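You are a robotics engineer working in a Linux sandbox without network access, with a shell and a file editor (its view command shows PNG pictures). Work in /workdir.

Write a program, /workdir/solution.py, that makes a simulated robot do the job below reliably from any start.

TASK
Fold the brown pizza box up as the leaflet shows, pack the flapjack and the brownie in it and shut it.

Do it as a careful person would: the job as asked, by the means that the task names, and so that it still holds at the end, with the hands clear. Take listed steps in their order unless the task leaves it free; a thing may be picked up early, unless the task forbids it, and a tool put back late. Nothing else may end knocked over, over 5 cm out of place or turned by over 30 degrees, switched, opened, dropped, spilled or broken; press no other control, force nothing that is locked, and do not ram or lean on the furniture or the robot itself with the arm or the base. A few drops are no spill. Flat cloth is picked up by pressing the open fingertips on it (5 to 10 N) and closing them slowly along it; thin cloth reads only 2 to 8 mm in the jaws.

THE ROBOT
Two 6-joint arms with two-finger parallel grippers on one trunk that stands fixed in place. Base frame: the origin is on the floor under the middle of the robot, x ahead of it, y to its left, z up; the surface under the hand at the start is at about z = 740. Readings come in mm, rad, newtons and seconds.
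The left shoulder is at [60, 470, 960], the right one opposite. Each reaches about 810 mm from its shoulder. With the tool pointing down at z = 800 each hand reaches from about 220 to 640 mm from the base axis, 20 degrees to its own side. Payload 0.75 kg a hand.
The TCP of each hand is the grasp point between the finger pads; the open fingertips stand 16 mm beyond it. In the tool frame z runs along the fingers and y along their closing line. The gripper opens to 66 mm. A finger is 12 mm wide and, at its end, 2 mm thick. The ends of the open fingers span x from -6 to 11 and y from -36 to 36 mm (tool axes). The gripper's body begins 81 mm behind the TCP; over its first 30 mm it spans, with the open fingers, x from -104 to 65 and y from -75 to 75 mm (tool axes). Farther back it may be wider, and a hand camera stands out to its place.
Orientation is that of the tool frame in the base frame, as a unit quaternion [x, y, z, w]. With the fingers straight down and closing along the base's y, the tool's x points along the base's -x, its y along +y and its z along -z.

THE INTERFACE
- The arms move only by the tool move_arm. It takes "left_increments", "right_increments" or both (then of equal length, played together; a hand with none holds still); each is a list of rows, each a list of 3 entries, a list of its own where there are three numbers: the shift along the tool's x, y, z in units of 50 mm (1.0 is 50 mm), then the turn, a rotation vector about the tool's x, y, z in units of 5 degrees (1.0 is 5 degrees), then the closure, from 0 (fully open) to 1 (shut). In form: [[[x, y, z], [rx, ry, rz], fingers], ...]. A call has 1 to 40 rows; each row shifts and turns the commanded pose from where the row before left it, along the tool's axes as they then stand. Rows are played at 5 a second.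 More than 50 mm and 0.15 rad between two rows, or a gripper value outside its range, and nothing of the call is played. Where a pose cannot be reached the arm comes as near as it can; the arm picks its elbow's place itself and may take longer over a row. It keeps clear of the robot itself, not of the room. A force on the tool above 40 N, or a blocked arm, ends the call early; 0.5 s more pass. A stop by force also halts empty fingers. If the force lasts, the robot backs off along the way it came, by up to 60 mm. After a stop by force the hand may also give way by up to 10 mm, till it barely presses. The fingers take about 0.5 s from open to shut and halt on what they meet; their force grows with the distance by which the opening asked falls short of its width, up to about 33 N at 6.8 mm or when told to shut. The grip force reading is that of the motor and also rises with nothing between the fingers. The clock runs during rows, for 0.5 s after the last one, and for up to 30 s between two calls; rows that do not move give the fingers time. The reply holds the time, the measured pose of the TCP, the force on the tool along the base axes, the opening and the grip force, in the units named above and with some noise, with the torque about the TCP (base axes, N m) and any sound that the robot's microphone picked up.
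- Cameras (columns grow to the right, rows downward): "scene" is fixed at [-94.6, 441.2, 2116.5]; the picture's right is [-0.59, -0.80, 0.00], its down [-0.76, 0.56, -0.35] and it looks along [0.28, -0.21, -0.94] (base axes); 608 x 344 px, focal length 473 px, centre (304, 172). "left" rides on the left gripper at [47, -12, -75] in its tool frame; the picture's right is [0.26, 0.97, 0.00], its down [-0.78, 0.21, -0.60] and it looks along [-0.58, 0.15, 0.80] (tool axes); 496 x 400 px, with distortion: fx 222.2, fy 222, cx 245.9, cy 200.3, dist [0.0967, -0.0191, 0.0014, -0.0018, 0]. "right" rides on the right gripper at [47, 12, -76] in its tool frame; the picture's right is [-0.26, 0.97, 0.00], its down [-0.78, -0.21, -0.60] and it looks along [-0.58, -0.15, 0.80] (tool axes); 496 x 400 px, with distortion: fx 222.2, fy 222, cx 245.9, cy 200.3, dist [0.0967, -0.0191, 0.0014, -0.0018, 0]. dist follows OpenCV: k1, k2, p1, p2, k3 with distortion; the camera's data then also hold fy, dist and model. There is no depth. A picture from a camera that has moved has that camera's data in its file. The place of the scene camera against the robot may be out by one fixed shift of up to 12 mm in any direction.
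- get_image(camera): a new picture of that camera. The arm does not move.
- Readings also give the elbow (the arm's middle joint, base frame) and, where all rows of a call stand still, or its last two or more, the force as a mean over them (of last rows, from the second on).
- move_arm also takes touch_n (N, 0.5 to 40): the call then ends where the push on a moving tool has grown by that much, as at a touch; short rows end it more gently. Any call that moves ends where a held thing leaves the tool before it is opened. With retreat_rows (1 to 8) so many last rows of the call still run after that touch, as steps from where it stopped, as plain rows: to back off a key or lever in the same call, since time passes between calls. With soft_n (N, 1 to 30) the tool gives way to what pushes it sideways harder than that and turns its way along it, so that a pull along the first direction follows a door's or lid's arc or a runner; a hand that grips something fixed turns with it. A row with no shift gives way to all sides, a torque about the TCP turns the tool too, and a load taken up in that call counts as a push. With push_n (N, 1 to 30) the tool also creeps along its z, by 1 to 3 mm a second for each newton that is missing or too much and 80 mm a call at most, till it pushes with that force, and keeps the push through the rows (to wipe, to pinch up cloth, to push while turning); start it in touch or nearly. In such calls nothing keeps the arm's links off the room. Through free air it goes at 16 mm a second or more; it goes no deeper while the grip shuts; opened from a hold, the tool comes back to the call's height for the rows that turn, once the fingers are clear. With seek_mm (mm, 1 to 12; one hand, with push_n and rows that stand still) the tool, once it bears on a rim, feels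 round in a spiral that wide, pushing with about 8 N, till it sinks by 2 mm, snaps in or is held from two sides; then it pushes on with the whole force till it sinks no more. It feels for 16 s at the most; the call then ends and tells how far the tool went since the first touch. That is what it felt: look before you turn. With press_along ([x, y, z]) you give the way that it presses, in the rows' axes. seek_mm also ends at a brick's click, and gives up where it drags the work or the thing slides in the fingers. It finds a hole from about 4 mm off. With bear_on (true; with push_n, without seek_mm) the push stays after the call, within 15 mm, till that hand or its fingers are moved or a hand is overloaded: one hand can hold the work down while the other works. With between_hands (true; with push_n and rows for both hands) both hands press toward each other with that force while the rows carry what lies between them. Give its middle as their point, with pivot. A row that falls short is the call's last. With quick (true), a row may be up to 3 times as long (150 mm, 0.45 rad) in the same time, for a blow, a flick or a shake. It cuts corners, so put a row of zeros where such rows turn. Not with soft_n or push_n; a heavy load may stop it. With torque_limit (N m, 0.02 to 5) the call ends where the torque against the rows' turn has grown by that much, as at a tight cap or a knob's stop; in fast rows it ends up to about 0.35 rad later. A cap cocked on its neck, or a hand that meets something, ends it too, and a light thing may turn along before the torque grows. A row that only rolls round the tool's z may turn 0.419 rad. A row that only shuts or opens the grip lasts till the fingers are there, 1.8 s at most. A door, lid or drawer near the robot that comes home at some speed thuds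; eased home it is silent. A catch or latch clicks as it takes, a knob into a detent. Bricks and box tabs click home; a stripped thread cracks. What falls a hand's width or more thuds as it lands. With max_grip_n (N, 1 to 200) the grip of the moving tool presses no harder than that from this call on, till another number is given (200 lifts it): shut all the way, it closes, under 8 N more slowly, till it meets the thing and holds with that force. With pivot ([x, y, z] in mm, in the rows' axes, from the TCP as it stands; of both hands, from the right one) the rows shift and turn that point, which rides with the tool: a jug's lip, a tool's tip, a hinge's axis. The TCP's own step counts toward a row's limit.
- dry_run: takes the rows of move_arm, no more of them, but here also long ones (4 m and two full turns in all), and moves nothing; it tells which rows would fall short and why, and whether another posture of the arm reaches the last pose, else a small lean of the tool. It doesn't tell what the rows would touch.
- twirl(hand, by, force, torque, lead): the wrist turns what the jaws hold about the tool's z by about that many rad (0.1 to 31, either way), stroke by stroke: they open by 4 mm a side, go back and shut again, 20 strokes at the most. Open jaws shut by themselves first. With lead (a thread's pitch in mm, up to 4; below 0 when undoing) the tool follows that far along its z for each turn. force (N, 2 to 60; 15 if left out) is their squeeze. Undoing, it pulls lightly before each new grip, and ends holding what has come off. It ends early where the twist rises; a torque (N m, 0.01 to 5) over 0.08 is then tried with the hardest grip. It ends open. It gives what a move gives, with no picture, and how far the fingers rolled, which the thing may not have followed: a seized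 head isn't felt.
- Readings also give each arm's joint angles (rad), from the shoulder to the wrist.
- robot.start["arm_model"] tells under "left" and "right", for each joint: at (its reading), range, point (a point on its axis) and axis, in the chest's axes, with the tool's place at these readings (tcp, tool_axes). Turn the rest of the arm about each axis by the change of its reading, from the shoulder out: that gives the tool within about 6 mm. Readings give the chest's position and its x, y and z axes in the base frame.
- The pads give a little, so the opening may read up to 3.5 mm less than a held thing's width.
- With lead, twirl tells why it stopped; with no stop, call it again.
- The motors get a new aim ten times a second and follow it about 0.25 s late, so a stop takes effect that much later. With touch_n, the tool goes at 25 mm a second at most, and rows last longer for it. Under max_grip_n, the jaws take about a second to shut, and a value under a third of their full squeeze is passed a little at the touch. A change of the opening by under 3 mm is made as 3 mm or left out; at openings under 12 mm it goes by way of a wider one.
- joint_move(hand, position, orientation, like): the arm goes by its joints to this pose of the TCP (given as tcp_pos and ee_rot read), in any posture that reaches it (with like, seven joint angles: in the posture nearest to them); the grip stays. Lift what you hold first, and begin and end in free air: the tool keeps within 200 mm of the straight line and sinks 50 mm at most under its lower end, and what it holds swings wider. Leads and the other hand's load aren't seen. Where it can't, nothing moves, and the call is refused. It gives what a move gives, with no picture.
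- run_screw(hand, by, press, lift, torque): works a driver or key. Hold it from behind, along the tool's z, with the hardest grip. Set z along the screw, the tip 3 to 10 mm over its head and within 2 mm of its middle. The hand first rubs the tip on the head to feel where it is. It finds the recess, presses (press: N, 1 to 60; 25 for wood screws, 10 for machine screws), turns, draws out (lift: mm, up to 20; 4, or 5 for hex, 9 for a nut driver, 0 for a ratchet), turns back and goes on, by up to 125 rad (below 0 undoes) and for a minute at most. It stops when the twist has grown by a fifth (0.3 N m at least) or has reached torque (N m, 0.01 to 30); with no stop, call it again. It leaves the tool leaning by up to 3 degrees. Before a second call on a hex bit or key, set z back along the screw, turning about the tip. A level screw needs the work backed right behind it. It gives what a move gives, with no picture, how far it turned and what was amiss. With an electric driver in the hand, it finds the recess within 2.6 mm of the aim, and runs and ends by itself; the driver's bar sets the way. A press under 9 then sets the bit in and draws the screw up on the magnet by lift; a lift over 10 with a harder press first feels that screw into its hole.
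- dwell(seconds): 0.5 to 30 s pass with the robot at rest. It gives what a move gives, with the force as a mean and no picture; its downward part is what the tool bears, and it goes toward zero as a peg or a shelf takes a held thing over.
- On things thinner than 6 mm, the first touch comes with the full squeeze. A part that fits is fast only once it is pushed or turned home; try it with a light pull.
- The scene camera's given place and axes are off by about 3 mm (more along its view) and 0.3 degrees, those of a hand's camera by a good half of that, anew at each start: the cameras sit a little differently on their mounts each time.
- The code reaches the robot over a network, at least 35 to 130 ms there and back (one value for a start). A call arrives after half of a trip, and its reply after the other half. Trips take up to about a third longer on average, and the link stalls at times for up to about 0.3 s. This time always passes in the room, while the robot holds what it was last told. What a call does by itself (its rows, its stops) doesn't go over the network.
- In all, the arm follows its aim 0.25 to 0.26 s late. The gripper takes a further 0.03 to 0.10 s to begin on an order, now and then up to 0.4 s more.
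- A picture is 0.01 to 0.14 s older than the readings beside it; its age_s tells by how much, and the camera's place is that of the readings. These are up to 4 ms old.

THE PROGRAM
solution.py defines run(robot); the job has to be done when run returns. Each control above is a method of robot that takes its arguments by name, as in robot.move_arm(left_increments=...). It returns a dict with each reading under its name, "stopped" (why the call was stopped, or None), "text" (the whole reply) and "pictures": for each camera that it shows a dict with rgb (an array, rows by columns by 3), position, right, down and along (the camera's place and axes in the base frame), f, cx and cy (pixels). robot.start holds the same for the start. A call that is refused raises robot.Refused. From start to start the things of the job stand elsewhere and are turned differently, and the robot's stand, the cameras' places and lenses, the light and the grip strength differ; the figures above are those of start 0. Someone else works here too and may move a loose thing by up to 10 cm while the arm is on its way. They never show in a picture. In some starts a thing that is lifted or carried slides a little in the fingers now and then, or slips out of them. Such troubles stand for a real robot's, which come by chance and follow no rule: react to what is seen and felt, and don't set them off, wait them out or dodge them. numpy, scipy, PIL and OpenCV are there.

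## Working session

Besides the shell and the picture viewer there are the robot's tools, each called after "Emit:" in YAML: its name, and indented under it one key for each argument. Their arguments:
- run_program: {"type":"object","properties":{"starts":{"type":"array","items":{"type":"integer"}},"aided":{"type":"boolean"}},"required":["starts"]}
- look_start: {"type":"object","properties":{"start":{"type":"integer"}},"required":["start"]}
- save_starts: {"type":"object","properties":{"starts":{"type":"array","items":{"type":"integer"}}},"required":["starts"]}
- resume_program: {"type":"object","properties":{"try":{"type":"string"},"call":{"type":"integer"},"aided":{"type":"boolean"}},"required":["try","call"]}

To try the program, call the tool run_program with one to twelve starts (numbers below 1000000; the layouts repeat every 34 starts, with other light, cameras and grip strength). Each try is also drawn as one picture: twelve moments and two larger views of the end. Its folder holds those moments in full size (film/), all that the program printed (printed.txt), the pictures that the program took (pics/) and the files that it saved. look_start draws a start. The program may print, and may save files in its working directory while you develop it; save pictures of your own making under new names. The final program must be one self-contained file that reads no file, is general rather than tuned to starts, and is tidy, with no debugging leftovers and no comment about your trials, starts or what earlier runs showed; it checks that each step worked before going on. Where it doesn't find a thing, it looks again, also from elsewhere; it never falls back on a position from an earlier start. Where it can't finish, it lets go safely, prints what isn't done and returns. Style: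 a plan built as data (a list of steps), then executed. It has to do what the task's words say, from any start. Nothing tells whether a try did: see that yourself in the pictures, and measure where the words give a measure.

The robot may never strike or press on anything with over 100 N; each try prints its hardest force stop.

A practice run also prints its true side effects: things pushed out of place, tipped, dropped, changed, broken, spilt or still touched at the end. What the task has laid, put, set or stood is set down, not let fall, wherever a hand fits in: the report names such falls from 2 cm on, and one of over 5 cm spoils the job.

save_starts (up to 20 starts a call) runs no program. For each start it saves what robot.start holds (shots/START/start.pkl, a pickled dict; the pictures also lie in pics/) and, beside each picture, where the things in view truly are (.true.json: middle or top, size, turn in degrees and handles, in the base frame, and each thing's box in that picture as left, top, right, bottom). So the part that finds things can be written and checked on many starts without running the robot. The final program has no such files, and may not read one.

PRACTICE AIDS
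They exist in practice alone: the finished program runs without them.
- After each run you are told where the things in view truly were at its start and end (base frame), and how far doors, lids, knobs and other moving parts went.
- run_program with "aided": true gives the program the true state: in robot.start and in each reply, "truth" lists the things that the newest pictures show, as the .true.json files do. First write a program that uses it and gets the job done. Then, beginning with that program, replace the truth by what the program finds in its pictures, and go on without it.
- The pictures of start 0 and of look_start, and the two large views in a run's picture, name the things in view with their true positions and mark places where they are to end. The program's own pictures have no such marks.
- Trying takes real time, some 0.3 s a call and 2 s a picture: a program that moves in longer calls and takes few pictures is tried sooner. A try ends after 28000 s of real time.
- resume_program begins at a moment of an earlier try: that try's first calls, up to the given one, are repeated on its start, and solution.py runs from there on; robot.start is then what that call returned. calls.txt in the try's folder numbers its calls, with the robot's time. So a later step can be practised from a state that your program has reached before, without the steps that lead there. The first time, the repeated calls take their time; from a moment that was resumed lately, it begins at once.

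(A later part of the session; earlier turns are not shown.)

```bash
cd /workdir; wc -l src/*.py; cat /tmp/stress.txt | awk '$3!="done" || $8>0'
```

```text
   120 src/a_geometry.py
   208 src/b_arm.py
   159 src/c_box.py
   336 src/d_vision.py
   257 src/e_rig.py
   189 src/f_roles.py
   496 src/g_steps.py
   140 src/h_plan.py
   128 src/i_look.py
    67 src/j_move.py
   274 src/k_bars.py
    92 src/l_run.py
  2466 total
9 0 FAIL could not fold up the left wall 87s s1 p2 n0 6 {'a bar is in the way'}
8 1 FAIL could not pack the brownie 33s s9 p2 n1 5 {'no place on the table to pack the brownie'}
9 1 FAIL could not fold up the left wall 49s s1 p2 n0 6 {'a bar is in the way'}
9 3 FAIL could not fold up the left wall 47s s1 p1 n0 6 {'a bar is in the way'}
13 1 FAIL could not pack the brownie 39s s9 p1 n1 6 {'no place on the table to pack the brownie'}
21 2 FAIL could not pack the brownie 26s s8 p1 n0 5 {'no place on the table to pack the brownie'}
23 4 FAIL could not fold up the right wing 37s s5 p1 n1 6 {'a bar is in the way'}
27 4 FAIL could not pack the brownie 31s s8 p1 n0 6 {'no place on the table to pack the brownie'}
```

```bash
cd /workdir; cat src/k_bars.py
```

```text
# ---------------------------------------------------------------- handling the bars

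BAR_GRIP = 4.0                         # well under what dents them
LIFT = 42.0
HANDY = 6.0                            # with this much to spare, a bar is within reach
# Held so lightly, a bar droops unless it is taken by its middle.
GRIP_TILTS, GRIP_ROLLS = grid(range(-50, 51, 10), (0, 180)).T
GRIPS = shift(0, 6 * sin(GRIP_TILTS), 4 + 5 * sin(abs(GRIP_TILTS))) @ pointing(90, GRIP_TILTS, GRIP_ROLLS)
GRIP_COSTS = abs(GRIP_TILTS) / 12
PACKING_GRIPS = abs(GRIP_TILTS) <= 20
PLAIN_GRIPS = GRIP_TILTS % 20 == 0
CONTACTS = [turn('z', heading) @ shift(-half, along)                       # where to push, x pointing into the bar
            for heading in range(0, 360, 90) for half, along in ([(62.5, 0)] if heading % 180 else grid([26], (-35, 0, 35)))]
NUDGE_TILTS = np.arange(0, 49, 8)
GYRATION = 56.0                        # how far from its middle the friction under a bar acts


def spare_at(rig, arm, poses, gap, bar):
    """How much an arm has to spare with its hand at each of the poses, where it may touch only that bar.
    With no bar given, the loose things do not count."""
    spare = np.minimum(arm.solve(poses)[1], ENOUGH)
    able = spare > 0
    if able.any():
        balls = placed(poses[able], hand_balls(gap))
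        loose = 2 * apart(balls, thinned(rig.room.loose_balls(bar), 12)) + 8 if bar else np.inf
        spare[able] = np.minimum(spare[able], np.minimum(rig.room.clearance(balls), loose).min(1))
    return spare


def grip_spare(rig, arm, bar, poses, which=slice(None)):
    """For each pose of a bar and each grip, how much the arm has to spare in taking it or laying it down so."""
    hands = poses[..., None, :, :] @ GRIPS[which]
    spare = np.minimum(*(spare_at(rig, arm, shift(z=z) @ hands, OPEN, bar) for z in (0, 50))) - GRIP_COSTS[which]
    return np.minimum(spare, rig.room.clearance(placed(poses, BAR_BALLS)).min(-1, keepdims=True) + 18)


def ease(rig, poses):
    """How much an arm has to spare in reaching for a bar at each of the poses, in a grip that fits into the box."""
    return np.max([grip_spare(rig, arm, None, poses, PACKING_GRIPS) for arm in rig.arms], (0, -1))


def bar_room(rig, bar, poses):
    """How much room a bar has on the table at each of the poses."""
    balls = placed(poses, BAR_BALLS)
    room = np.minimum(rig.room.clearance(balls, low=True), apart(balls, thinned(rig.room.loose_balls(bar), 12)) + 8)
    return np.minimum(room, rig.room.support(balls[..., :3]) - 15).min(-1)


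def settle(rig, arm, way):
    """Go to a waypoint, and tell the shift that makes up for how far off the fingers come to rest."""
    rig.go(arm, [replace(way, rest=1)])
    return shift(*(way.pose - arm.tip)[:3, 3].clip(-4, 4) / 2)


def check_bar(arm):
    if not arm.holds_bar:
        raise Trouble(f'the {arm.name} hand has no bar in it')


def take_bar(rig, arm, bar, grip):
    rig.travel_to(arm, shift(z=50) @ bar.pose @ grip, OPEN)
    rig.confirm(arm, bar)
    correction = settle(rig, arm, Way(shift(z=22) @ bar.pose @ grip))
    rig.confirm(arm, bar)
    pose = correction @ bar.pose @ grip
    rig.go(arm, [Way(shift(z=22) @ pose), Way(pose, pace=8)])
    rig.go(arm, [Way(pose, 0, rest=7)], max_grip_n=BAR_GRIP)
    check_bar(arm)
    rig.go(arm, [Way(shift(z=LIFT) @ pose, 0, pace=8)])
    check_bar(arm)


def lay_bar(rig, arm, bar, grip, target, height):
    """Carry the bar that is held to so high over its target, lower it, let go and rise again."""
    pose = target @ grip
    rig.travel_to(arm, shift(z=height) @ pose, 0, bar, grip)
    pose = settle(rig, arm, Way(shift(z=15) @ pose, 0, pace=12)) @ pose
    check_bar(arm)
    rig.go(arm, [Way(pose, 0, pace=4, rest=1)])
    free = arm.width + 9
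    rig.go(arm, [Way(pose, free, rest=4)])
    rig.room.put(bar, place_of(target))
    rig.go(arm, [Way(shift(z=max(height, 50)) @ pose, free, pace=12)], max_grip_n=FULL_GRIP)


def move_bar(rig, arm, bar, grip, target, height):
    """Take a bar to the target. If that fails while the bar is still held, it is laid back."""
    bar.lost = True
    take_bar(rig, arm, bar, grip)
    try:
        lay_bar(rig, arm, bar, grip, target, height)
    except Trouble:
        if arm.holds_bar:
            arm.sync()
            lay_bar(rig, arm, bar, grip, bar.pose, LIFT)
        else:
            bar.expect_place(place_of(arm.tip @ inv(grip)), 30, 30)
        raise


def hindrance(clashes):
    """How bad it is to be in the way of these needs: the sooner the worse."""
    return np.r_[100, .85 ** np.arange(1, len(clashes))] @ clashes


def bar_hindrance(bar, needs):
    return hindrance([bar.height > 0 or in_the_way(bar, *need) for need in needs])


def parking_spots(rig, bar, needs, most):
    """Poses for a bar and their merit. Best are those clear of all needs; of use are those that hinder less than
    so much, and those from which an arm can take the bar on to one of these."""
    room = rig.room
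    poses = on_table(*grid(range(-10, 790, 30), range(-610, 950, 30), range(0, 180, 30)).T)
    poses = poses[(room.support(poses[:, :3, 3]) > 55) & (cdist(poses[:, :3, 3], room.cut_off).min(1) > 90)]
    poses = poses[bar_room(rig, bar, poses) > 15]
    if not standing_walls(room.box.angles):
        u, v, yaw = grid(range(-60, 61, 30), range(-120, 121, 30), range(0, 180, 30)).T
        poses = np.vstack([poses, room.box.pose @ shift(u, v, CARD) @ turn('z', yaw)])
    poses = poses[ease(rig, poses) > 2 * HANDY]
    gaps = np.array([bar_gap(poses[:, None], thinned(floor, 8), on_table(*places[::-2].T)).min(1)
                     for floor, places in needs])
    hinders, on_card = hindrance(gaps < BAR_GAP + 6), poses[:, 2, 3] > TABLE
    merit = np.where(hinders > 0, gaps[0].clip(0, 45) / 9 - 3 * hinders, 24 + gaps.min(0).clip(0, 65) / 5)
    merit = direct = np.where((hinders <= most) & ~on_card, merit, -np.inf)
    for arm in () if bar.handed_on else rig.arms:
        spare = grip_spare(rig, arm, bar, poses, PLAIN_GRIPS)
        onward = np.where(spare > 8, direct[:, None], -np.inf).max(0, initial=-np.inf)
        merit = np.maximum(merit, np.where(spare > 10, onward + spare / 4, -np.inf).max(1) - 14 - 3 * on_card)
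    return poses[np.isfinite(merit)], merit[np.isfinite(merit)]


def parking_options(rig, bar, spots, merit):
    """Score, arm, grip and pose for laying a bar on one of the spots."""
    for arm in rig.arms:
        pick = grip_spare(rig, arm, bar, bar.pose)
        for k, about in itertools.product(np.flatnonzero(pick > 0), (0, 180)):
            targets = spots @ turn('z', about)
            spare = np.minimum(grip_spare(rig, arm, bar, targets, [k])[:, 0], pick[k])
            far = norm((targets - bar.pose)[:, :3, 3], axis=1)
            turned = abs(wrap(atan(targets[:, 1, 0], targets[:, 0, 0]) - bar.state[2]))
            scores = merit - far / 120 - turned / 60 - np.maximum(14 - spare, 0) ** 2 / 20
            scores[(spare < 2) | (far + turned < 25)] = -np.inf
            best = np.argsort(-scores)[:6]
            yield from ((scores[n], arm, GRIPS[k], targets[n]) for n in best if scores[n] > -np.inf)


def park(rig, bar, needs, most=0):
    """Lay a bar aside, where it hinders the needs by so much at the most. Tells whether there was a place for it."""
    for _ in range(6):
        options = list(parking_options(rig, bar, *parking_spots(rig, bar, needs, most)))
        if not options:
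            break
        _, arm, grip, target = max(options, key=lambda option: option[0])
        start, end = (arm.solve(shift(z=LIFT) @ pose @ grip)[0] for pose in (bar.pose, target))
        if rig.route(arm, start, end, 0, bar, grip) is not None:
            move_bar(rig, arm, bar, grip, target, LIFT)
            rig.confirm(arm, bar)
            bar.lost, bar.handed_on = False, bar_hindrance(bar, needs) > most
            rig.go_home(arm)
            return True
        rig.room.cut_off.append(target[:3, 3])
    return False


def pushed(contact, far):
    """Where a bar gets to, in its own frame, when a finger goes so far along the x of a frame on its side."""
    pose = shift()
    for _ in range(int(far / 5)):
        lever = (pose @ contact - pose)[1::-1, 3] * [-1, 1] / GYRATION
        step = np.linalg.solve(np.eye(2) + np.outer(lever, lever), 5 * contact[:2, 0])
        pose = shift(*step) @ pose @ turn('z', np.degrees(lever @ step / GYRATION))
    return pose


def stroke(rig, arm, bar, contact, far):
    """The poses, in the bar's frame, by which shut fingers best push so far at a contact, and their merit.
    The fingers may lean differently at the two ends."""
    azimuth, roll, tilt = grid(range(0, 360, 20), range(0, 360, 90), NUDGE_TILTS).T
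    overhang = 12 * np.tan(np.radians(tilt + 15)) * np.maximum(-cos(azimuth), 0)
    hands = shift(-7 - overhang, 0, 4 + 5 * sin(tilt)) @ pointing(azimuth, tilt, roll)
    points = contact @ shift(np.array([-9, -9, far, far - 8]), 0, np.array([45, 0, 0, 45]))
    poses = (points[:, None] @ hands).reshape(2, 2, -1, len(NUDGE_TILTS), 4, 4)
    spare = spare_at(rig, arm, bar.pose @ poses, 0, bar).min(1)
    merit = np.where(spare > -1, np.minimum(spare, 16) - NUDGE_TILTS / 8, -np.inf)
    k = merit.max(2).min(0).argmax()
    return merit.max(2)[:, k].min(), np.vstack([poses[end, :, k, merit[end, k].argmax()] for end in (0, 1)])


def nudge(rig, bar):
    """Push a bar that is hard to reach along the table with shut fingers. Tells whether that could be of use."""
    options, now = [], ease(rig, bar.pose)
    if now > HANDY:
        return False
    for contact, far in itertools.product(CONTACTS, (30, 50, 70, 90)):
        moved = np.array([pushed(contact, part * far) for part in (0, .5, 1)])
        room, gain = bar_room(rig, bar, bar.pose @ moved), ease(rig, bar.pose @ moved[-1])
        if room[1:].min() >= min(10, room[0] - 3) and gain > now + 8:
            for arm in rig.arms:
                merit, line = stroke(rig, arm, bar, contact, far)
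                options += [(merit + min(gain, 16) - far / 25, arm, line, moved[-1])] * int(merit > -np.inf)
    if not options:
        return False
    _, arm, line, move = max(options, key=lambda option: option[0])
    bar.lost = True
    rig.travel_to(arm, bar.pose @ line[0], 0)
    rig.confirm(arm, bar)
    rig.go(arm, [Way(pose, 0, pace=8) for pose in line[1:]], bar.pose)
    bar.expect_place(place_of(bar.pose @ move), 12, 10)
    rig.go_home(arm)
    return True


def make_way(rig, bar, needs):
    """Do what can be done about a bar that is in the way of a need. Tells whether to choose the box's places anew."""
    hinders = bar_hindrance(bar, needs)
    if not hinders:
        return False
    if park(rig, bar, needs, hinders / 2) or bar.parking > PARKING and nudge(rig, bar):
        bar.parking = 2 * PARKING
        return True
    bar.parking *= 3
    return bar.parking < 30 * PARKING


class Pack(Step):
    """Lay a bar across the base of the box."""
    order = ('put', 'leave')

    def __init__(self, bar, v, front):
        self.bar, self.slot = bar, shift(0, v, CARD) @ turn('z', 90)
        self.front = front             # the bar has to lie behind this line

    @property
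    def title(self):
        return f'pack the {self.bar.name}'

    def situation(self, angles):
        return tuple(np.round(self.bar.state / 5))

    def make_ready(self, rig, later):
        """A bar that is hard to reach waits till the other is out of the way, and is then brought nearer."""
        box, spare = rig.room.box, ease(rig, self.bar.pose)
        if spare > HANDY:
            return False
        if isinstance(later[0], Pack) and ease(rig, later[0].bar.pose) > spare:
            self.bar, later[0].bar = later[0].bar, self.bar
            return True
        return nudge(rig, self.bar) or park(rig, self.bar, [(floor_balls([box.angles]), box.state[None, :3])])

    def parts(self, angles):
        return [(self.packing(grip, cost, about) for grip, cost in zip(GRIPS, GRIP_COSTS) for about in (0, 180))]

    def packing(self, grip, cost, about):
        put, pick = self.slot @ turn('z', about) @ grip, self.bar.pose @ grip
        return Role({'put': [Way(shift(z=75) @ put, 0), Way(put, 0)], 'leave': [Way(shift(z=75) @ put, 60)]}, cost,
                    (shift(z=50) @ pick, pick))

    def perform(self, rig, hand):
        grip = inv(self.bar.pose) @ hand.role.pick[-1]
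        move_bar(rig, hand.arm, self.bar, grip, rig.room.box.pose @ hand.role.beats['put'][-1].pose @ inv(grip), 75)

    def done(self, rig):
        room, bar = rig.room, self.bar
        for aside in ASIDE[:2]:
            if bar.lost:
                find_bar([rig.look_over(room.box.pose[:3, 3], aside)], room, bar)
        u, v, _ = apply(inv(room.box.pose) @ bar.pose, with_column(BAR.border[0], 0)).T
        if bar.lost or abs(u).max() > 90 or v.max() > 93 or v.min() < self.front:
            return False
        room.bars.remove(bar)
        return True
```

```bash
cd /workdir; cat src/e_rig.py src/h_plan.py src/l_run.py
```

```text
# ---------------------------------------------------------------- the room and moving about in it


class Room:
    """Where everything is."""

    def __init__(self, shoulders):
        self.shoulders = np.array(shoulders)
        self.leaflet = None            # a frame at the middle of its lower edge, x toward the wall
        self.box, self.bars = None, []
        self.cut_off = [np.zeros(3)]   # places on the table to which no way was found

    def clearance(self, balls, low=False):
        """The gap between each ball and the robot's mount, the leaflet and the wall. Low ones pass under the plate."""
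        x, y, z, r = np.moveaxis(balls, -1, 0)
        aside = np.hypot(x - self.shoulders[0, 0], abs(y) - abs(self.shoulders[0, 1]))
        plate = np.max([x - PLATE_FRONT, z - PLATE_TOP, abs(y) - PLATE_END], 0)
        gap = np.minimum(plate, np.maximum(aside - 95, z - self.shoulders[0, 2] - 50))
        gap = np.where(low, np.hypot(x, y) - PLATE_FRONT, gap)
        if self.leaflet is None:
            return np.minimum(gap, z - TABLE - LEAFLET_HEIGHT - 10) - r
        deep, along, high = np.moveaxis(apply(inv(self.leaflet), balls[..., :3]), -1, 0)
        board = np.maximum(high * sin(LEAFLET_LEAN) - deep * cos(LEAFLET_LEAN),
                           np.maximum(abs(along) - LEAFLET_WIDTH / 2, high - LEAFLET_HEIGHT))
        return np.minimum(gap, np.minimum(board - 10, TABLE_BACK - deep)) - r

    def support(self, points):
        """How far inside the table's edges these points lie."""
        deep, along, _ = np.moveaxis(apply(inv(self.leaflet), points), -1, 0)
        return np.minimum(np.minimum(deep - TABLE_FRONT, TABLE_BACK - deep), TABLE_END - abs(along))

    def put(self, bar, place):
        """Note where a bar lies, and whether that is on the card."""
        bar.expect_place(place, 4, 2)
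        flat = [outline[:, :2].astype(np.float32) for outline in BOX.outlines(self.box.state)
                if outline[:, 2].max() < TABLE + 12]
        points = apply(bar.pose, with_column(.8 * BAR.border[0], 0))[:, :2]
        bar.height = CARD * any(cv2.pointPolygonTest(outline, point, False) > 0 for outline in flat for point in points)

    def loose_balls(self, but=None):
        return np.vstack([[0, 0, 0, 0]] + [thing.balls() for thing in [self.box] + self.bars if thing not in (None, but)])


def search_way(start, target, clear):
    """Postures from start to target with clear ways between them, found by growing branches from both ends; or None."""
    random, trees = np.random.default_rng(0), ([[start]], [[target]])
    for k in range(1200):
        own, other = trees[k % 2], trees[1 - k % 2]
        aim = np.clip((start + target) / 2 + random.normal(size=6) * [30, 30, 35, 50, 25, 70], *LIMITS)
        branch = min(own, key=lambda branch: norm(branch[-1] - aim))
        new = branch[-1] + 25 * unit(aim - branch[-1])
        if clear(branch[-1], new):
            own.append(branch + [new])
            near = min(other, key=lambda branch: norm(branch[-1] - new))
            if clear(new, near[-1]):
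                rest = (own[-1] + near[::-1])[::1 - k % 2 * 2]
                stops = [rest.pop(0)]
                while rest:
                    farthest = next((n for n in range(len(rest) - 1, 0, -1) if clear(stops[-1], rest[n])), 0)
                    stops, rest = stops + [rest[farthest]], rest[farthest + 1:]
                return stops
    return None


class Rig:
    """Both arms, their cameras and the room."""

    def __init__(self, robot):
        self.robot = robot
        self.arms = [Arm(name, robot.start) for name in ('left', 'right')]
        self.room = Room([arm.shoulder for arm in self.arms])
        self.heard, self.doubts = '', []

    def other(self, arm):
        return self.arms[arm is self.arms[0]]

    def take(self, reply):
        for arm in self.arms:
            arm.read(reply)
            if reply['stopped']:
                arm.sent = arm.command(arm.q)      # a stop leaves the arm held where it is
        self.heard += ''.join(line for line in reply['text'].splitlines() if line.startswith('heard'))
        return reply['stopped']

    def play(self, aims, **options):
        """Lead the arms through their lists of aims, together. Where fingers only lose touch, they carry on."""
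        count, done, stops = max(map(len, aims.values())), 0, 0
        aims = {arm: own + [arm.aim(arm.goal)] * (count - len(own)) for arm, own in aims.items()}
        while done < count:
            rows, served = {arm.name + '_increments': [] for arm in aims}, []
            while done < count:
                parts = max(len(between(arm.sent, own[done][0], 48, 8.3)) for arm, own in aims.items())
                if len(served) + parts > 40:
                    break
                for arm, own in aims.items():
                    rows[arm.name + '_increments'] += arm.rows(*own[done], parts)
                served, done = served + [done] * parts, done + 1
            carrying = any(arm.holds_bar for arm in aims)
            stopped = self.take(self.robot.move_arm(**rows, **options))
            if stopped:
                if 'held thing left' not in stopped or carrying or stops > 5:
                    raise Trouble(stopped)
                row = re.search(r'row (\d+)', stopped)
                done, stops = served[min(int(row[1]), len(served)) - 1 if row else -1], stops + 1

    def go(self, arm, ways, within=np.eye(4), **options):
        self.play({arm: arm.aims([way.within(within) for way in ways])}, **options)

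    def wait(self, seconds):
        self.take(self.robot.dwell(seconds=seconds))

    def look(self, arm=None):
        name = arm.name if arm else 'scene'
        view = View(self.robot.get_image(camera=name)['pictures'][name], arm)
        for other in self.arms:
            if other is not arm:
                view.hide_balls(other.balls(other.q, other.width))
        return view

    def room_for(self, arm, q, gap, bar=None, grip=None):
        """How near the arm, and the bar that it holds in that grip, come to anything at each of these postures."""
        balls, other, caught = arm.balls(q, gap), self.other(arm), np.inf
        if bar:
            carried = arm.forward(q) @ inv(grip)
            balls = np.concatenate([placed(carried, CARRIED_BALLS), balls], -2)
            caught = np.maximum(self.room.support(carried[:, :3, 3]) - 25, 0)      # by the table, should it slip
        near = np.minimum(caught, apart(balls, other.balls(other.q, other.gap)).min(-1) - 10)
        outer = balls[..., :-UPPER_ARM_BALLS, :]
        things = np.minimum(apart(outer, self.room.loose_balls(bar)), outer[..., 2] - outer[..., 3] - TABLE)
        return np.minimum(near, np.minimum(things, self.room.clearance(outer)).min(-1))

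    def route(self, arm, start, target, gap, *load):
        """A clear way in joint space from one posture to another, or None."""
        def rising(q, by):
            """Postures that lead straight up from one."""
            heights = np.linspace(0, by, int(by / 70) + 2)[1:]
            ups, spare = arm.solve(shift(z=heights) @ arm.forward(q))
            return [up if able else q - [0, h / 12, 0, 0, 0, 0] for up, able, h in zip(ups, spare > 0, heights)]

        def through(stops):
            return np.vstack([arm.swing(a, b) for a, b in zip(stops, stops[1:])])

        def clear(*stops):
            path = through(stops)
            near_ends = (at_ends + cdist(path, [start, target]) / 2).min(1)
            needed = np.maximum(min(margin, *at_ends), np.minimum(near_ends, 6))
            return arm.slack(path).min() > slack and (self.room_for(arm, path, gap, *load) >= needed).all()

        at_ends = self.room_for(arm, np.array([start, target]), gap, *load) - 3
        slack = min(0, arm.slack(start), arm.slack(target)) - 6
        middles = [rising((start + target) / 2, height)[-1:] for height in (25, 60, 140)]
        overhead = [np.r_[q[0], self.home(arm)[1:5], q[5]] for q in (start, target)]
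        options = [[], *middles] + [rising(start, h) + rising(target, h)[::-1] for h in (50, 120)]
        options += [rising(start, up) + vias + rising(target, down)[::-1] for up, down in grid(*[(10, 80, 200)] * 2)
                    for vias in (middles[-1], [self.home(arm)], overhead)]
        for margin, vias in itertools.product((20, 10), options):
            if clear(start, *vias, target):
                return through([start, *vias, target])
        stops = search_way(start, target, clear)
        return stops and through(stops)

    def travel(self, arm, target, gap=None, *load):
        """Bring a hand through free air to a posture."""
        arm.gap = arm.gap if gap is None else gap
        path = self.route(arm, arm.goal, target, arm.gap, *load)
        if path is None:
            raise Trouble(f'no clear way for the {arm.name} hand')
        self.play({arm: [arm.aim(q) for q in path]})
        arm.sync()

    def travel_to(self, arm, pose, gap=None, *load):
        q, slack = arm.solve(pose)
        if slack < -10:
            raise Trouble(f'the {arm.name} hand cannot reach')
        self.travel(arm, q, gap, *load)

    @staticmethod
    def home(arm):
        return np.array([-10 * arm.side, -25, 95, 0, 85, 0])

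    def go_home(self, arm):
        if abs(arm.goal - self.home(arm)).max() > 5:
            self.travel(arm, self.home(arm))

    def withdraw(self):
        """Let go, draw the fingers back the way they point, and take both arms home."""
        arms = sorted(self.arms, key=lambda arm: -arm.tip[2, 3])
        busy = [arm for arm in arms if self.room_for(arm, arm.q[None], arm.width)[0] < 15 or arm.width > arm.gap + 1]
        for arm in arms:
            arm.goal, arm.load = arm.q, np.zeros(3)
        for arm in busy:
            arm.gap = OPEN if arm.width > 6 else 24 * (arm.width > 1)
        if busy:
            self.play({arm: [arm.aim(arm.goal)] * 3 for arm in busy}, max_grip_n=FULL_GRIP)
        for arm in busy:
            for back in (shift(z=25) @ arm.tip @ shift(z=-65), shift(z=70) @ arm.tip, arm.tip @ shift(z=-40)):
                if arm.solve(back)[1] > -8:
                    self.go(arm, [Way(back, arm.gap, pace=12)])
                    break
        for arm in arms:
            self.go_home(arm)

    def recover(self):
        """Withdraw, and try again if something stops a hand on its way."""
        for _ in range(3):
            with suppress(Trouble):
                return self.withdraw()
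        raise Trouble('the hands are not free')

    def confirm(self, arm, thing):
        """Correct a thing's place by what the hand's camera shows, till a picture needs no correction.

        A view that has raised a doubt before, about a place where the thing was then found after all, is a poor one.
        """
        first = thing.state[:3].copy()
        for _ in range(3):
            belief, view = thing.roughly(4, 1.5, 6), self.look(arm)
            view = view.of_bar(thing, self.room.box) if thing.shape is BAR else view
            fit = fit_outline(view, thing.shape, belief.state, belief.cov, TIGHT, NARROW)
            if fit.due < 20:
                return
            if fit.share < .45 or norm((fit.state[:3] - first)[:2]) > 16:
                break
            thing.expect_place(fit.state[:3], 2, 1)
            if norm(fit.state[:2] - belief.state[:2]) < 2.5:
                return
        thing.expect_place(first, 4, 2)
        doubt = np.r_[first, arm.q / 2]
        if all(norm(doubt - earlier) > 8 for earlier in self.doubts):
            self.doubts.append(doubt)
            raise Trouble('a thing is not where it was')

    def look_over(self, target, aside=(0, 0), height=340):
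        """A view of the target from as nearly above it, or above a point beside it, as a hand can get."""
        options = []
        for arm in self.arms:
            q = self.viewpoints(arm, target, [height, height + 70], [0, 10, 20, 32, 45])
            off = norm((arm.forward(q) @ arm.camera)[:, :2, 3] - target[:2] - aside, axis=1)
            options += zip(off + norm(q - arm.goal, axis=1) / 3, itertools.repeat(arm), q)
        if not options:
            raise Trouble('no place to look from')
        _, arm, q = min(options, key=lambda option: option[0])
        self.go_home(self.other(arm))
        self.travel(arm, q, OPEN)
        view = self.look(arm)
        self.go_home(arm)
        return view

    def viewpoints(self, arm, target, distances, tilts):
        """Free postures in which the hand's camera has the target in view, clear of the fingers."""
        azimuth, tilt, roll, distance = grid(range(0, 360, 30), tilts, range(0, 360, 30), distances).T
        cameras = shift(*target) @ pointing(azimuth, tilt, roll) @ shift(z=-distance) @ turn('x', -14)
        q, slack = arm.solve(cameras @ inv(arm.camera))
        q = q[slack > 10]
        return q[self.room_for(arm, q, OPEN) > 25] if len(q) else q



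# ---------------------------------------------------------------- where the box has to lie

SPACING = np.array([20, 30, 8.])       # of the places that are weighed: x, y, yaw
SWING = np.array([1, 1, 4.])           # mm that a change of x, y and yaw counts as
LEAST_SPARE = 2.0
BAR_GAP = 20.0                         # a bar that comes nearer than this to the work is in its way
DRAG_TURN = .06                        # degrees that the flat blank can be turned for each mm that it is dragged


def box_room(room, course, places, supports=np.zeros((0, 2))):
    """How much room the box has at each of the places, while it goes through these angles."""
    poses = on_table(*places.T)
    spare = room.support(apply(poses, with_column(grid([-66, 66], [-70, 130]), 0))).min(1)
    spare = np.minimum(spare, room.support(apply(poses, with_column(supports, 0))).min(1, initial=np.inf))
    balls = thinned(np.vstack([BOX.balls(BOX.state(angles)) for angles in course]) - [0, 0, TABLE, 0], 16)
    for some in batches(np.flatnonzero(spare > 0), 500):
        world = placed(poses[some], balls)
        spare[some] = np.minimum(spare[some], room.clearance(world, low=balls[:, 2] < 25).min(1))
    return spare


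def bar_gap(bar_poses, floor, box_poses):
    """The gap between a bar and some balls that lie in the box's frame, as seen from above."""
    points = apply(inv(box_poses) @ bar_poses, with_column(BAR.border[0], 0))
    return cKDTree(floor[:, :2]).query(points[..., :2])[0].min(-1)


def crowding(bars, floor, places, gap=BAR_GAP):
    """For each bar and each place of the box, whether the bar is in the way of those balls."""
    return np.array([bar_gap(bar.pose, floor, on_table(*places.T)) < gap for bar in bars], bool).reshape(len(bars), len(places))


def in_the_way(bar, floor, places, least=BAR_GAP - 6):
    """Whether those balls come too near the bar at one place of the box, or on its way along several."""
    gaps = bar_gap(bar.pose, floor, on_table(*places.T))
    return gaps.min() < min(least, gaps[0] - 3 if len(places) > 1 else np.inf)


def move_costs(ends, starts, flat):
    """What it costs to move the box to each of the ends from each of the starts. Very short moves miss their aim."""
    far = cdist(ends * SWING, starts * SWING)
    most_turn = SPACING[2] / 2 + DRAG_TURN * cdist(ends[:, :2], starts[:, :2]) if flat else np.inf
    return np.where(abs(ends[:, 2:] - starts[:, 2]) < most_turn, 3 + far / 150 + 3 * (far < 12), np.inf)


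class Stations:
    """Weighs the places on the table for each step, and picks a row of them that takes few moves of the box."""

    def __init__(self, rig):
        self.rig, self.known = rig, {}
        axes = [np.arange(240, 750, SPACING[0]), np.arange(-360, 421, SPACING[1]),
                rig.room.box.state[2] + np.arange(-88, 89, SPACING[2])]
        self.places, self.shape = grid(*axes), tuple(map(len, axes))

    def spare(self, casting, step, angles, places):
        room = box_room(self.rig.room, [angles | change for change in step.course], places, step.supports)
        return np.array([min(spare, casting.best(place).spare) if spare > 0 else 0 for place, spare in zip(places, room)])

    def weighed(self, step, angles, now=False):
        """The places that are free before the step, in numbered regions, what each has to spare for the step,
        and the floor that the step needs."""
        key = step, step.situation(angles) if now else None
            casting, free = Casting(self.rig, step, angles, now), box_room(self.rig.room, [angles], self.places) > 3
            regions = ndimage.label(free.reshape(self.shape), np.ones((3, 3, 3)))[0].ravel()
            spare = np.zeros(len(free))
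            spare[free] = self.spare(casting, step, angles, self.places[free])
            self.known[key] = regions, spare, casting.floor

    def choose(self, steps, moves):
        """A place for each of the steps. The more moves the first has had, the less another is worth."""
        here, angles, bars = self.rig.room.box.state[:3], self.rig.room.box.angles, list(self.rig.room.bars)
        places = np.vstack([self.places, here])
        reached, total, crowded, history = np.array([len(self.places)]), np.zeros(1), np.zeros((len(bars), 1), bool), []
        for step in steps:
            regions, spare, floor = self.weighed(step, angles, not history)
            regions = np.r_[regions, regions[self.nearest_free(regions, here)]]
            staying = reached[-1] == len(self.places)
            spare = np.r_[spare, self.spare(Casting(self.rig, step, angles, not history), step, angles, here[None])
                          if staying else 0]
            able = np.flatnonzero(spare >= LEAST_SPARE)
            crowds = crowding(bars, floor, places[able], BAR_GAP + 10 * (able < len(self.places)))
            before, least = np.zeros(len(able), int), np.zeros(len(able))
            for some in batches(np.arange(len(able)), 100):
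                moving = move_costs(places[able[some]], places[reached], not standing_walls(angles))
                moving[(regions[able[some], None] != regions[reached]) | (able[some, None] == len(self.places))] = np.inf
                moving += 0 if history else .5 + 2 * moves
                parking = np.einsum('b,bn,bm->nm', [bar.parking for bar in bars], crowds[:, some], ~crowded)
                costs = total + np.where(able[some, None] == reached, 0, moving) + parking
                before[some], least[some] = costs.argmin(1), costs.min(1)
            if not np.isfinite(least).any():
                raise Trouble(f'no place on the table to {step.title}')
            history.append((able, before))
            crowded = crowded[:, before] | crowds
            reached, total = able, least + np.maximum(16 - spare[able], 0) ** 2 / 20
            angles = angles | step.course[-1]
        k, row = total.argmin(), []
        for able, before in reversed(history):
            row.insert(0, places[able[k]])
            k = before[k]
        return row

    def needs(self, steps, row):
        """In turn, the floor that each move of the box and each step needs, and the box's places meanwhile."""
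        place, angles, needs = self.rig.room.box.state[:3], self.rig.room.box.angles, []
        for step, station in zip(steps, row):
            if not np.allclose(place, station):
                needs.append((floor_balls([angles]), self.path(step, angles, place, station)))
            needs.append((self.weighed(step, angles)[2], station[None]))
            place, angles = station, angles | step.course[-1]
        return needs

    def nearest_free(self, regions, place):
        return np.where(regions > 0, norm((self.places - place) * SWING, axis=1), np.inf).argmin()

    def path(self, step, angles, start, end):
        """Places that lead from one place to another, in straight stretches, and round the bars if that can be."""
        room, floor = self.rig.room, floor_balls([angles])
        free = self.places[self.weighed(step, angles)[0] > 0]
        hindrance = 1 + 8 * crowding(room.bars, floor, free).sum(0)
        a, b = cKDTree(free / SPACING).query_pairs(1.8, output_type='ndarray').T
        lengths = norm((free[a] - free[b]) * SWING, axis=1) * (hindrance[a] + hindrance[b])
        k, last = (norm((free - place) * SWING, axis=1).argmin() for place in (start, end))
        toward, corners = dijkstra(coo_matrix((lengths, (a, b)), (len(free),) * 2), False, last, True)[1], []
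        while k >= 0:
            corners.append(free[k])
            k = toward[k]
        corners, path = corners + [end], [start]
        avoided = [bar for bar in room.bars if not crowding([bar], floor, np.array(corners[2:] + [end]), BAR_GAP - 6).any()]
        while corners:
            for k in reversed(range(len(corners))):
                line = np.linspace(path[-1], corners[k], int(norm((corners[k] - path[-1]) * SWING) / 15) + 2)
                spare = box_room(room, [angles], line)
                if spare.min() > min(3, spare[0] - 1) and not any(in_the_way(bar, floor, line) for bar in avoided):
                    break
            path, corners = path + list(line[1:]), corners[k + 1:]


# ---------------------------------------------------------------- the plan and carrying it out

ATTEMPTS = 6
PREPARATIONS = 20                      # moves of the box or the bars ahead of one step


def make_plan(flapjack, brownie):
    """The leaflet's steps, with the bars packed before the lid is shut."""
    return [
        *[Crease(f'{side} wall', 57.7, 89, 85, [f'{side} front ear', f'{side} back ear']) for side in SIDES],
        *[Ear(side, end) for end in ('front', 'back') for side in SIDES],
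        RaiseFront(),
        RollFront(),
        *[Crease(f'{side} wing', 50, 91, 86) for side in SIDES],
        Crease('flap', 50, 62, 45),
        RaiseLid(),
        Pack(flapjack, 36, 2),
        Pack(brownie, -31, -88),
        Shut(),
    ]


def prepare(rig, stations, steps):
    """Bring the box to where the first of the steps can be done, with no bar in the way. Gives its cast."""
    room, moves = rig.room, 0
    for _ in range(PREPARATIONS):
        for bar in room.bars:
            if bar.lost:
                seek_bar(rig, bar)
        if steps[0].make_ready(rig, steps[1:]):
            continue
        needs = stations.needs(steps, stations.choose(steps, moves))
        if any(make_way(rig, bar, needs) for bar in room.bars):
            continue
        floor, places = needs[0]
        if any(in_the_way(bar, floor, places, 4) for bar in room.bars):
            raise Trouble('a bar is in the way')
        if len(places) == 1:
            return Casting(rig, steps[0], room.box.angles).best(places[0])
        Slide().along(rig, places)
        rig.withdraw()
        inspect(rig, [{}])
        moves += 1
    raise Trouble('the box did not get to its place')


def seen_done(rig, step, guesses):
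    """Take the hands away and look whether the step has worked."""
    for _ in range(2):
        rig.recover()
        try:
            inspect(rig, guesses, step.focus)
            return step.done(rig)
        except Trouble as trouble:
            print(f'{step.title}: {trouble}')
    raise Trouble('the box cannot be made out')


def carry_out(rig, stations, steps):
    """Do the first of the steps, till it is seen to be done."""
    step = steps[0]
    for _ in range(ATTEMPTS):
        guesses = [{}]
        try:
            cast = prepare(rig, stations, steps)
            guesses += step.mishaps + step.course[-1:]
            lead, *helps = cast.roles
            step.perform(rig, Hand(rig, cast.arm, lead), *(Hand(rig, rig.other(cast.arm), role) for role in helps))
            guesses.reverse()
        except Trouble as trouble:
            print(f'{step.title}: {trouble}')
        if seen_done(rig, step, guesses):
            return
    raise Trouble(f'could not {step.title}')


def run(robot):
    rig, bars = Rig(robot), [Bar(name) for name in TINTS]
    plan = make_plan(*bars)
    try:
        survey(rig, bars)
        stations = Stations(rig)
        while plan:
            carry_out(rig, stations, plan)
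            plan.pop(0)
        print('The box is folded, packed and shut.')
    except (Trouble, robot.Refused) as trouble:
        print(f'Given up: {trouble}. Not done:', '; '.join(step.title for step in plan))
        with suppress(Trouble, robot.Refused):
            rig.recover()
```

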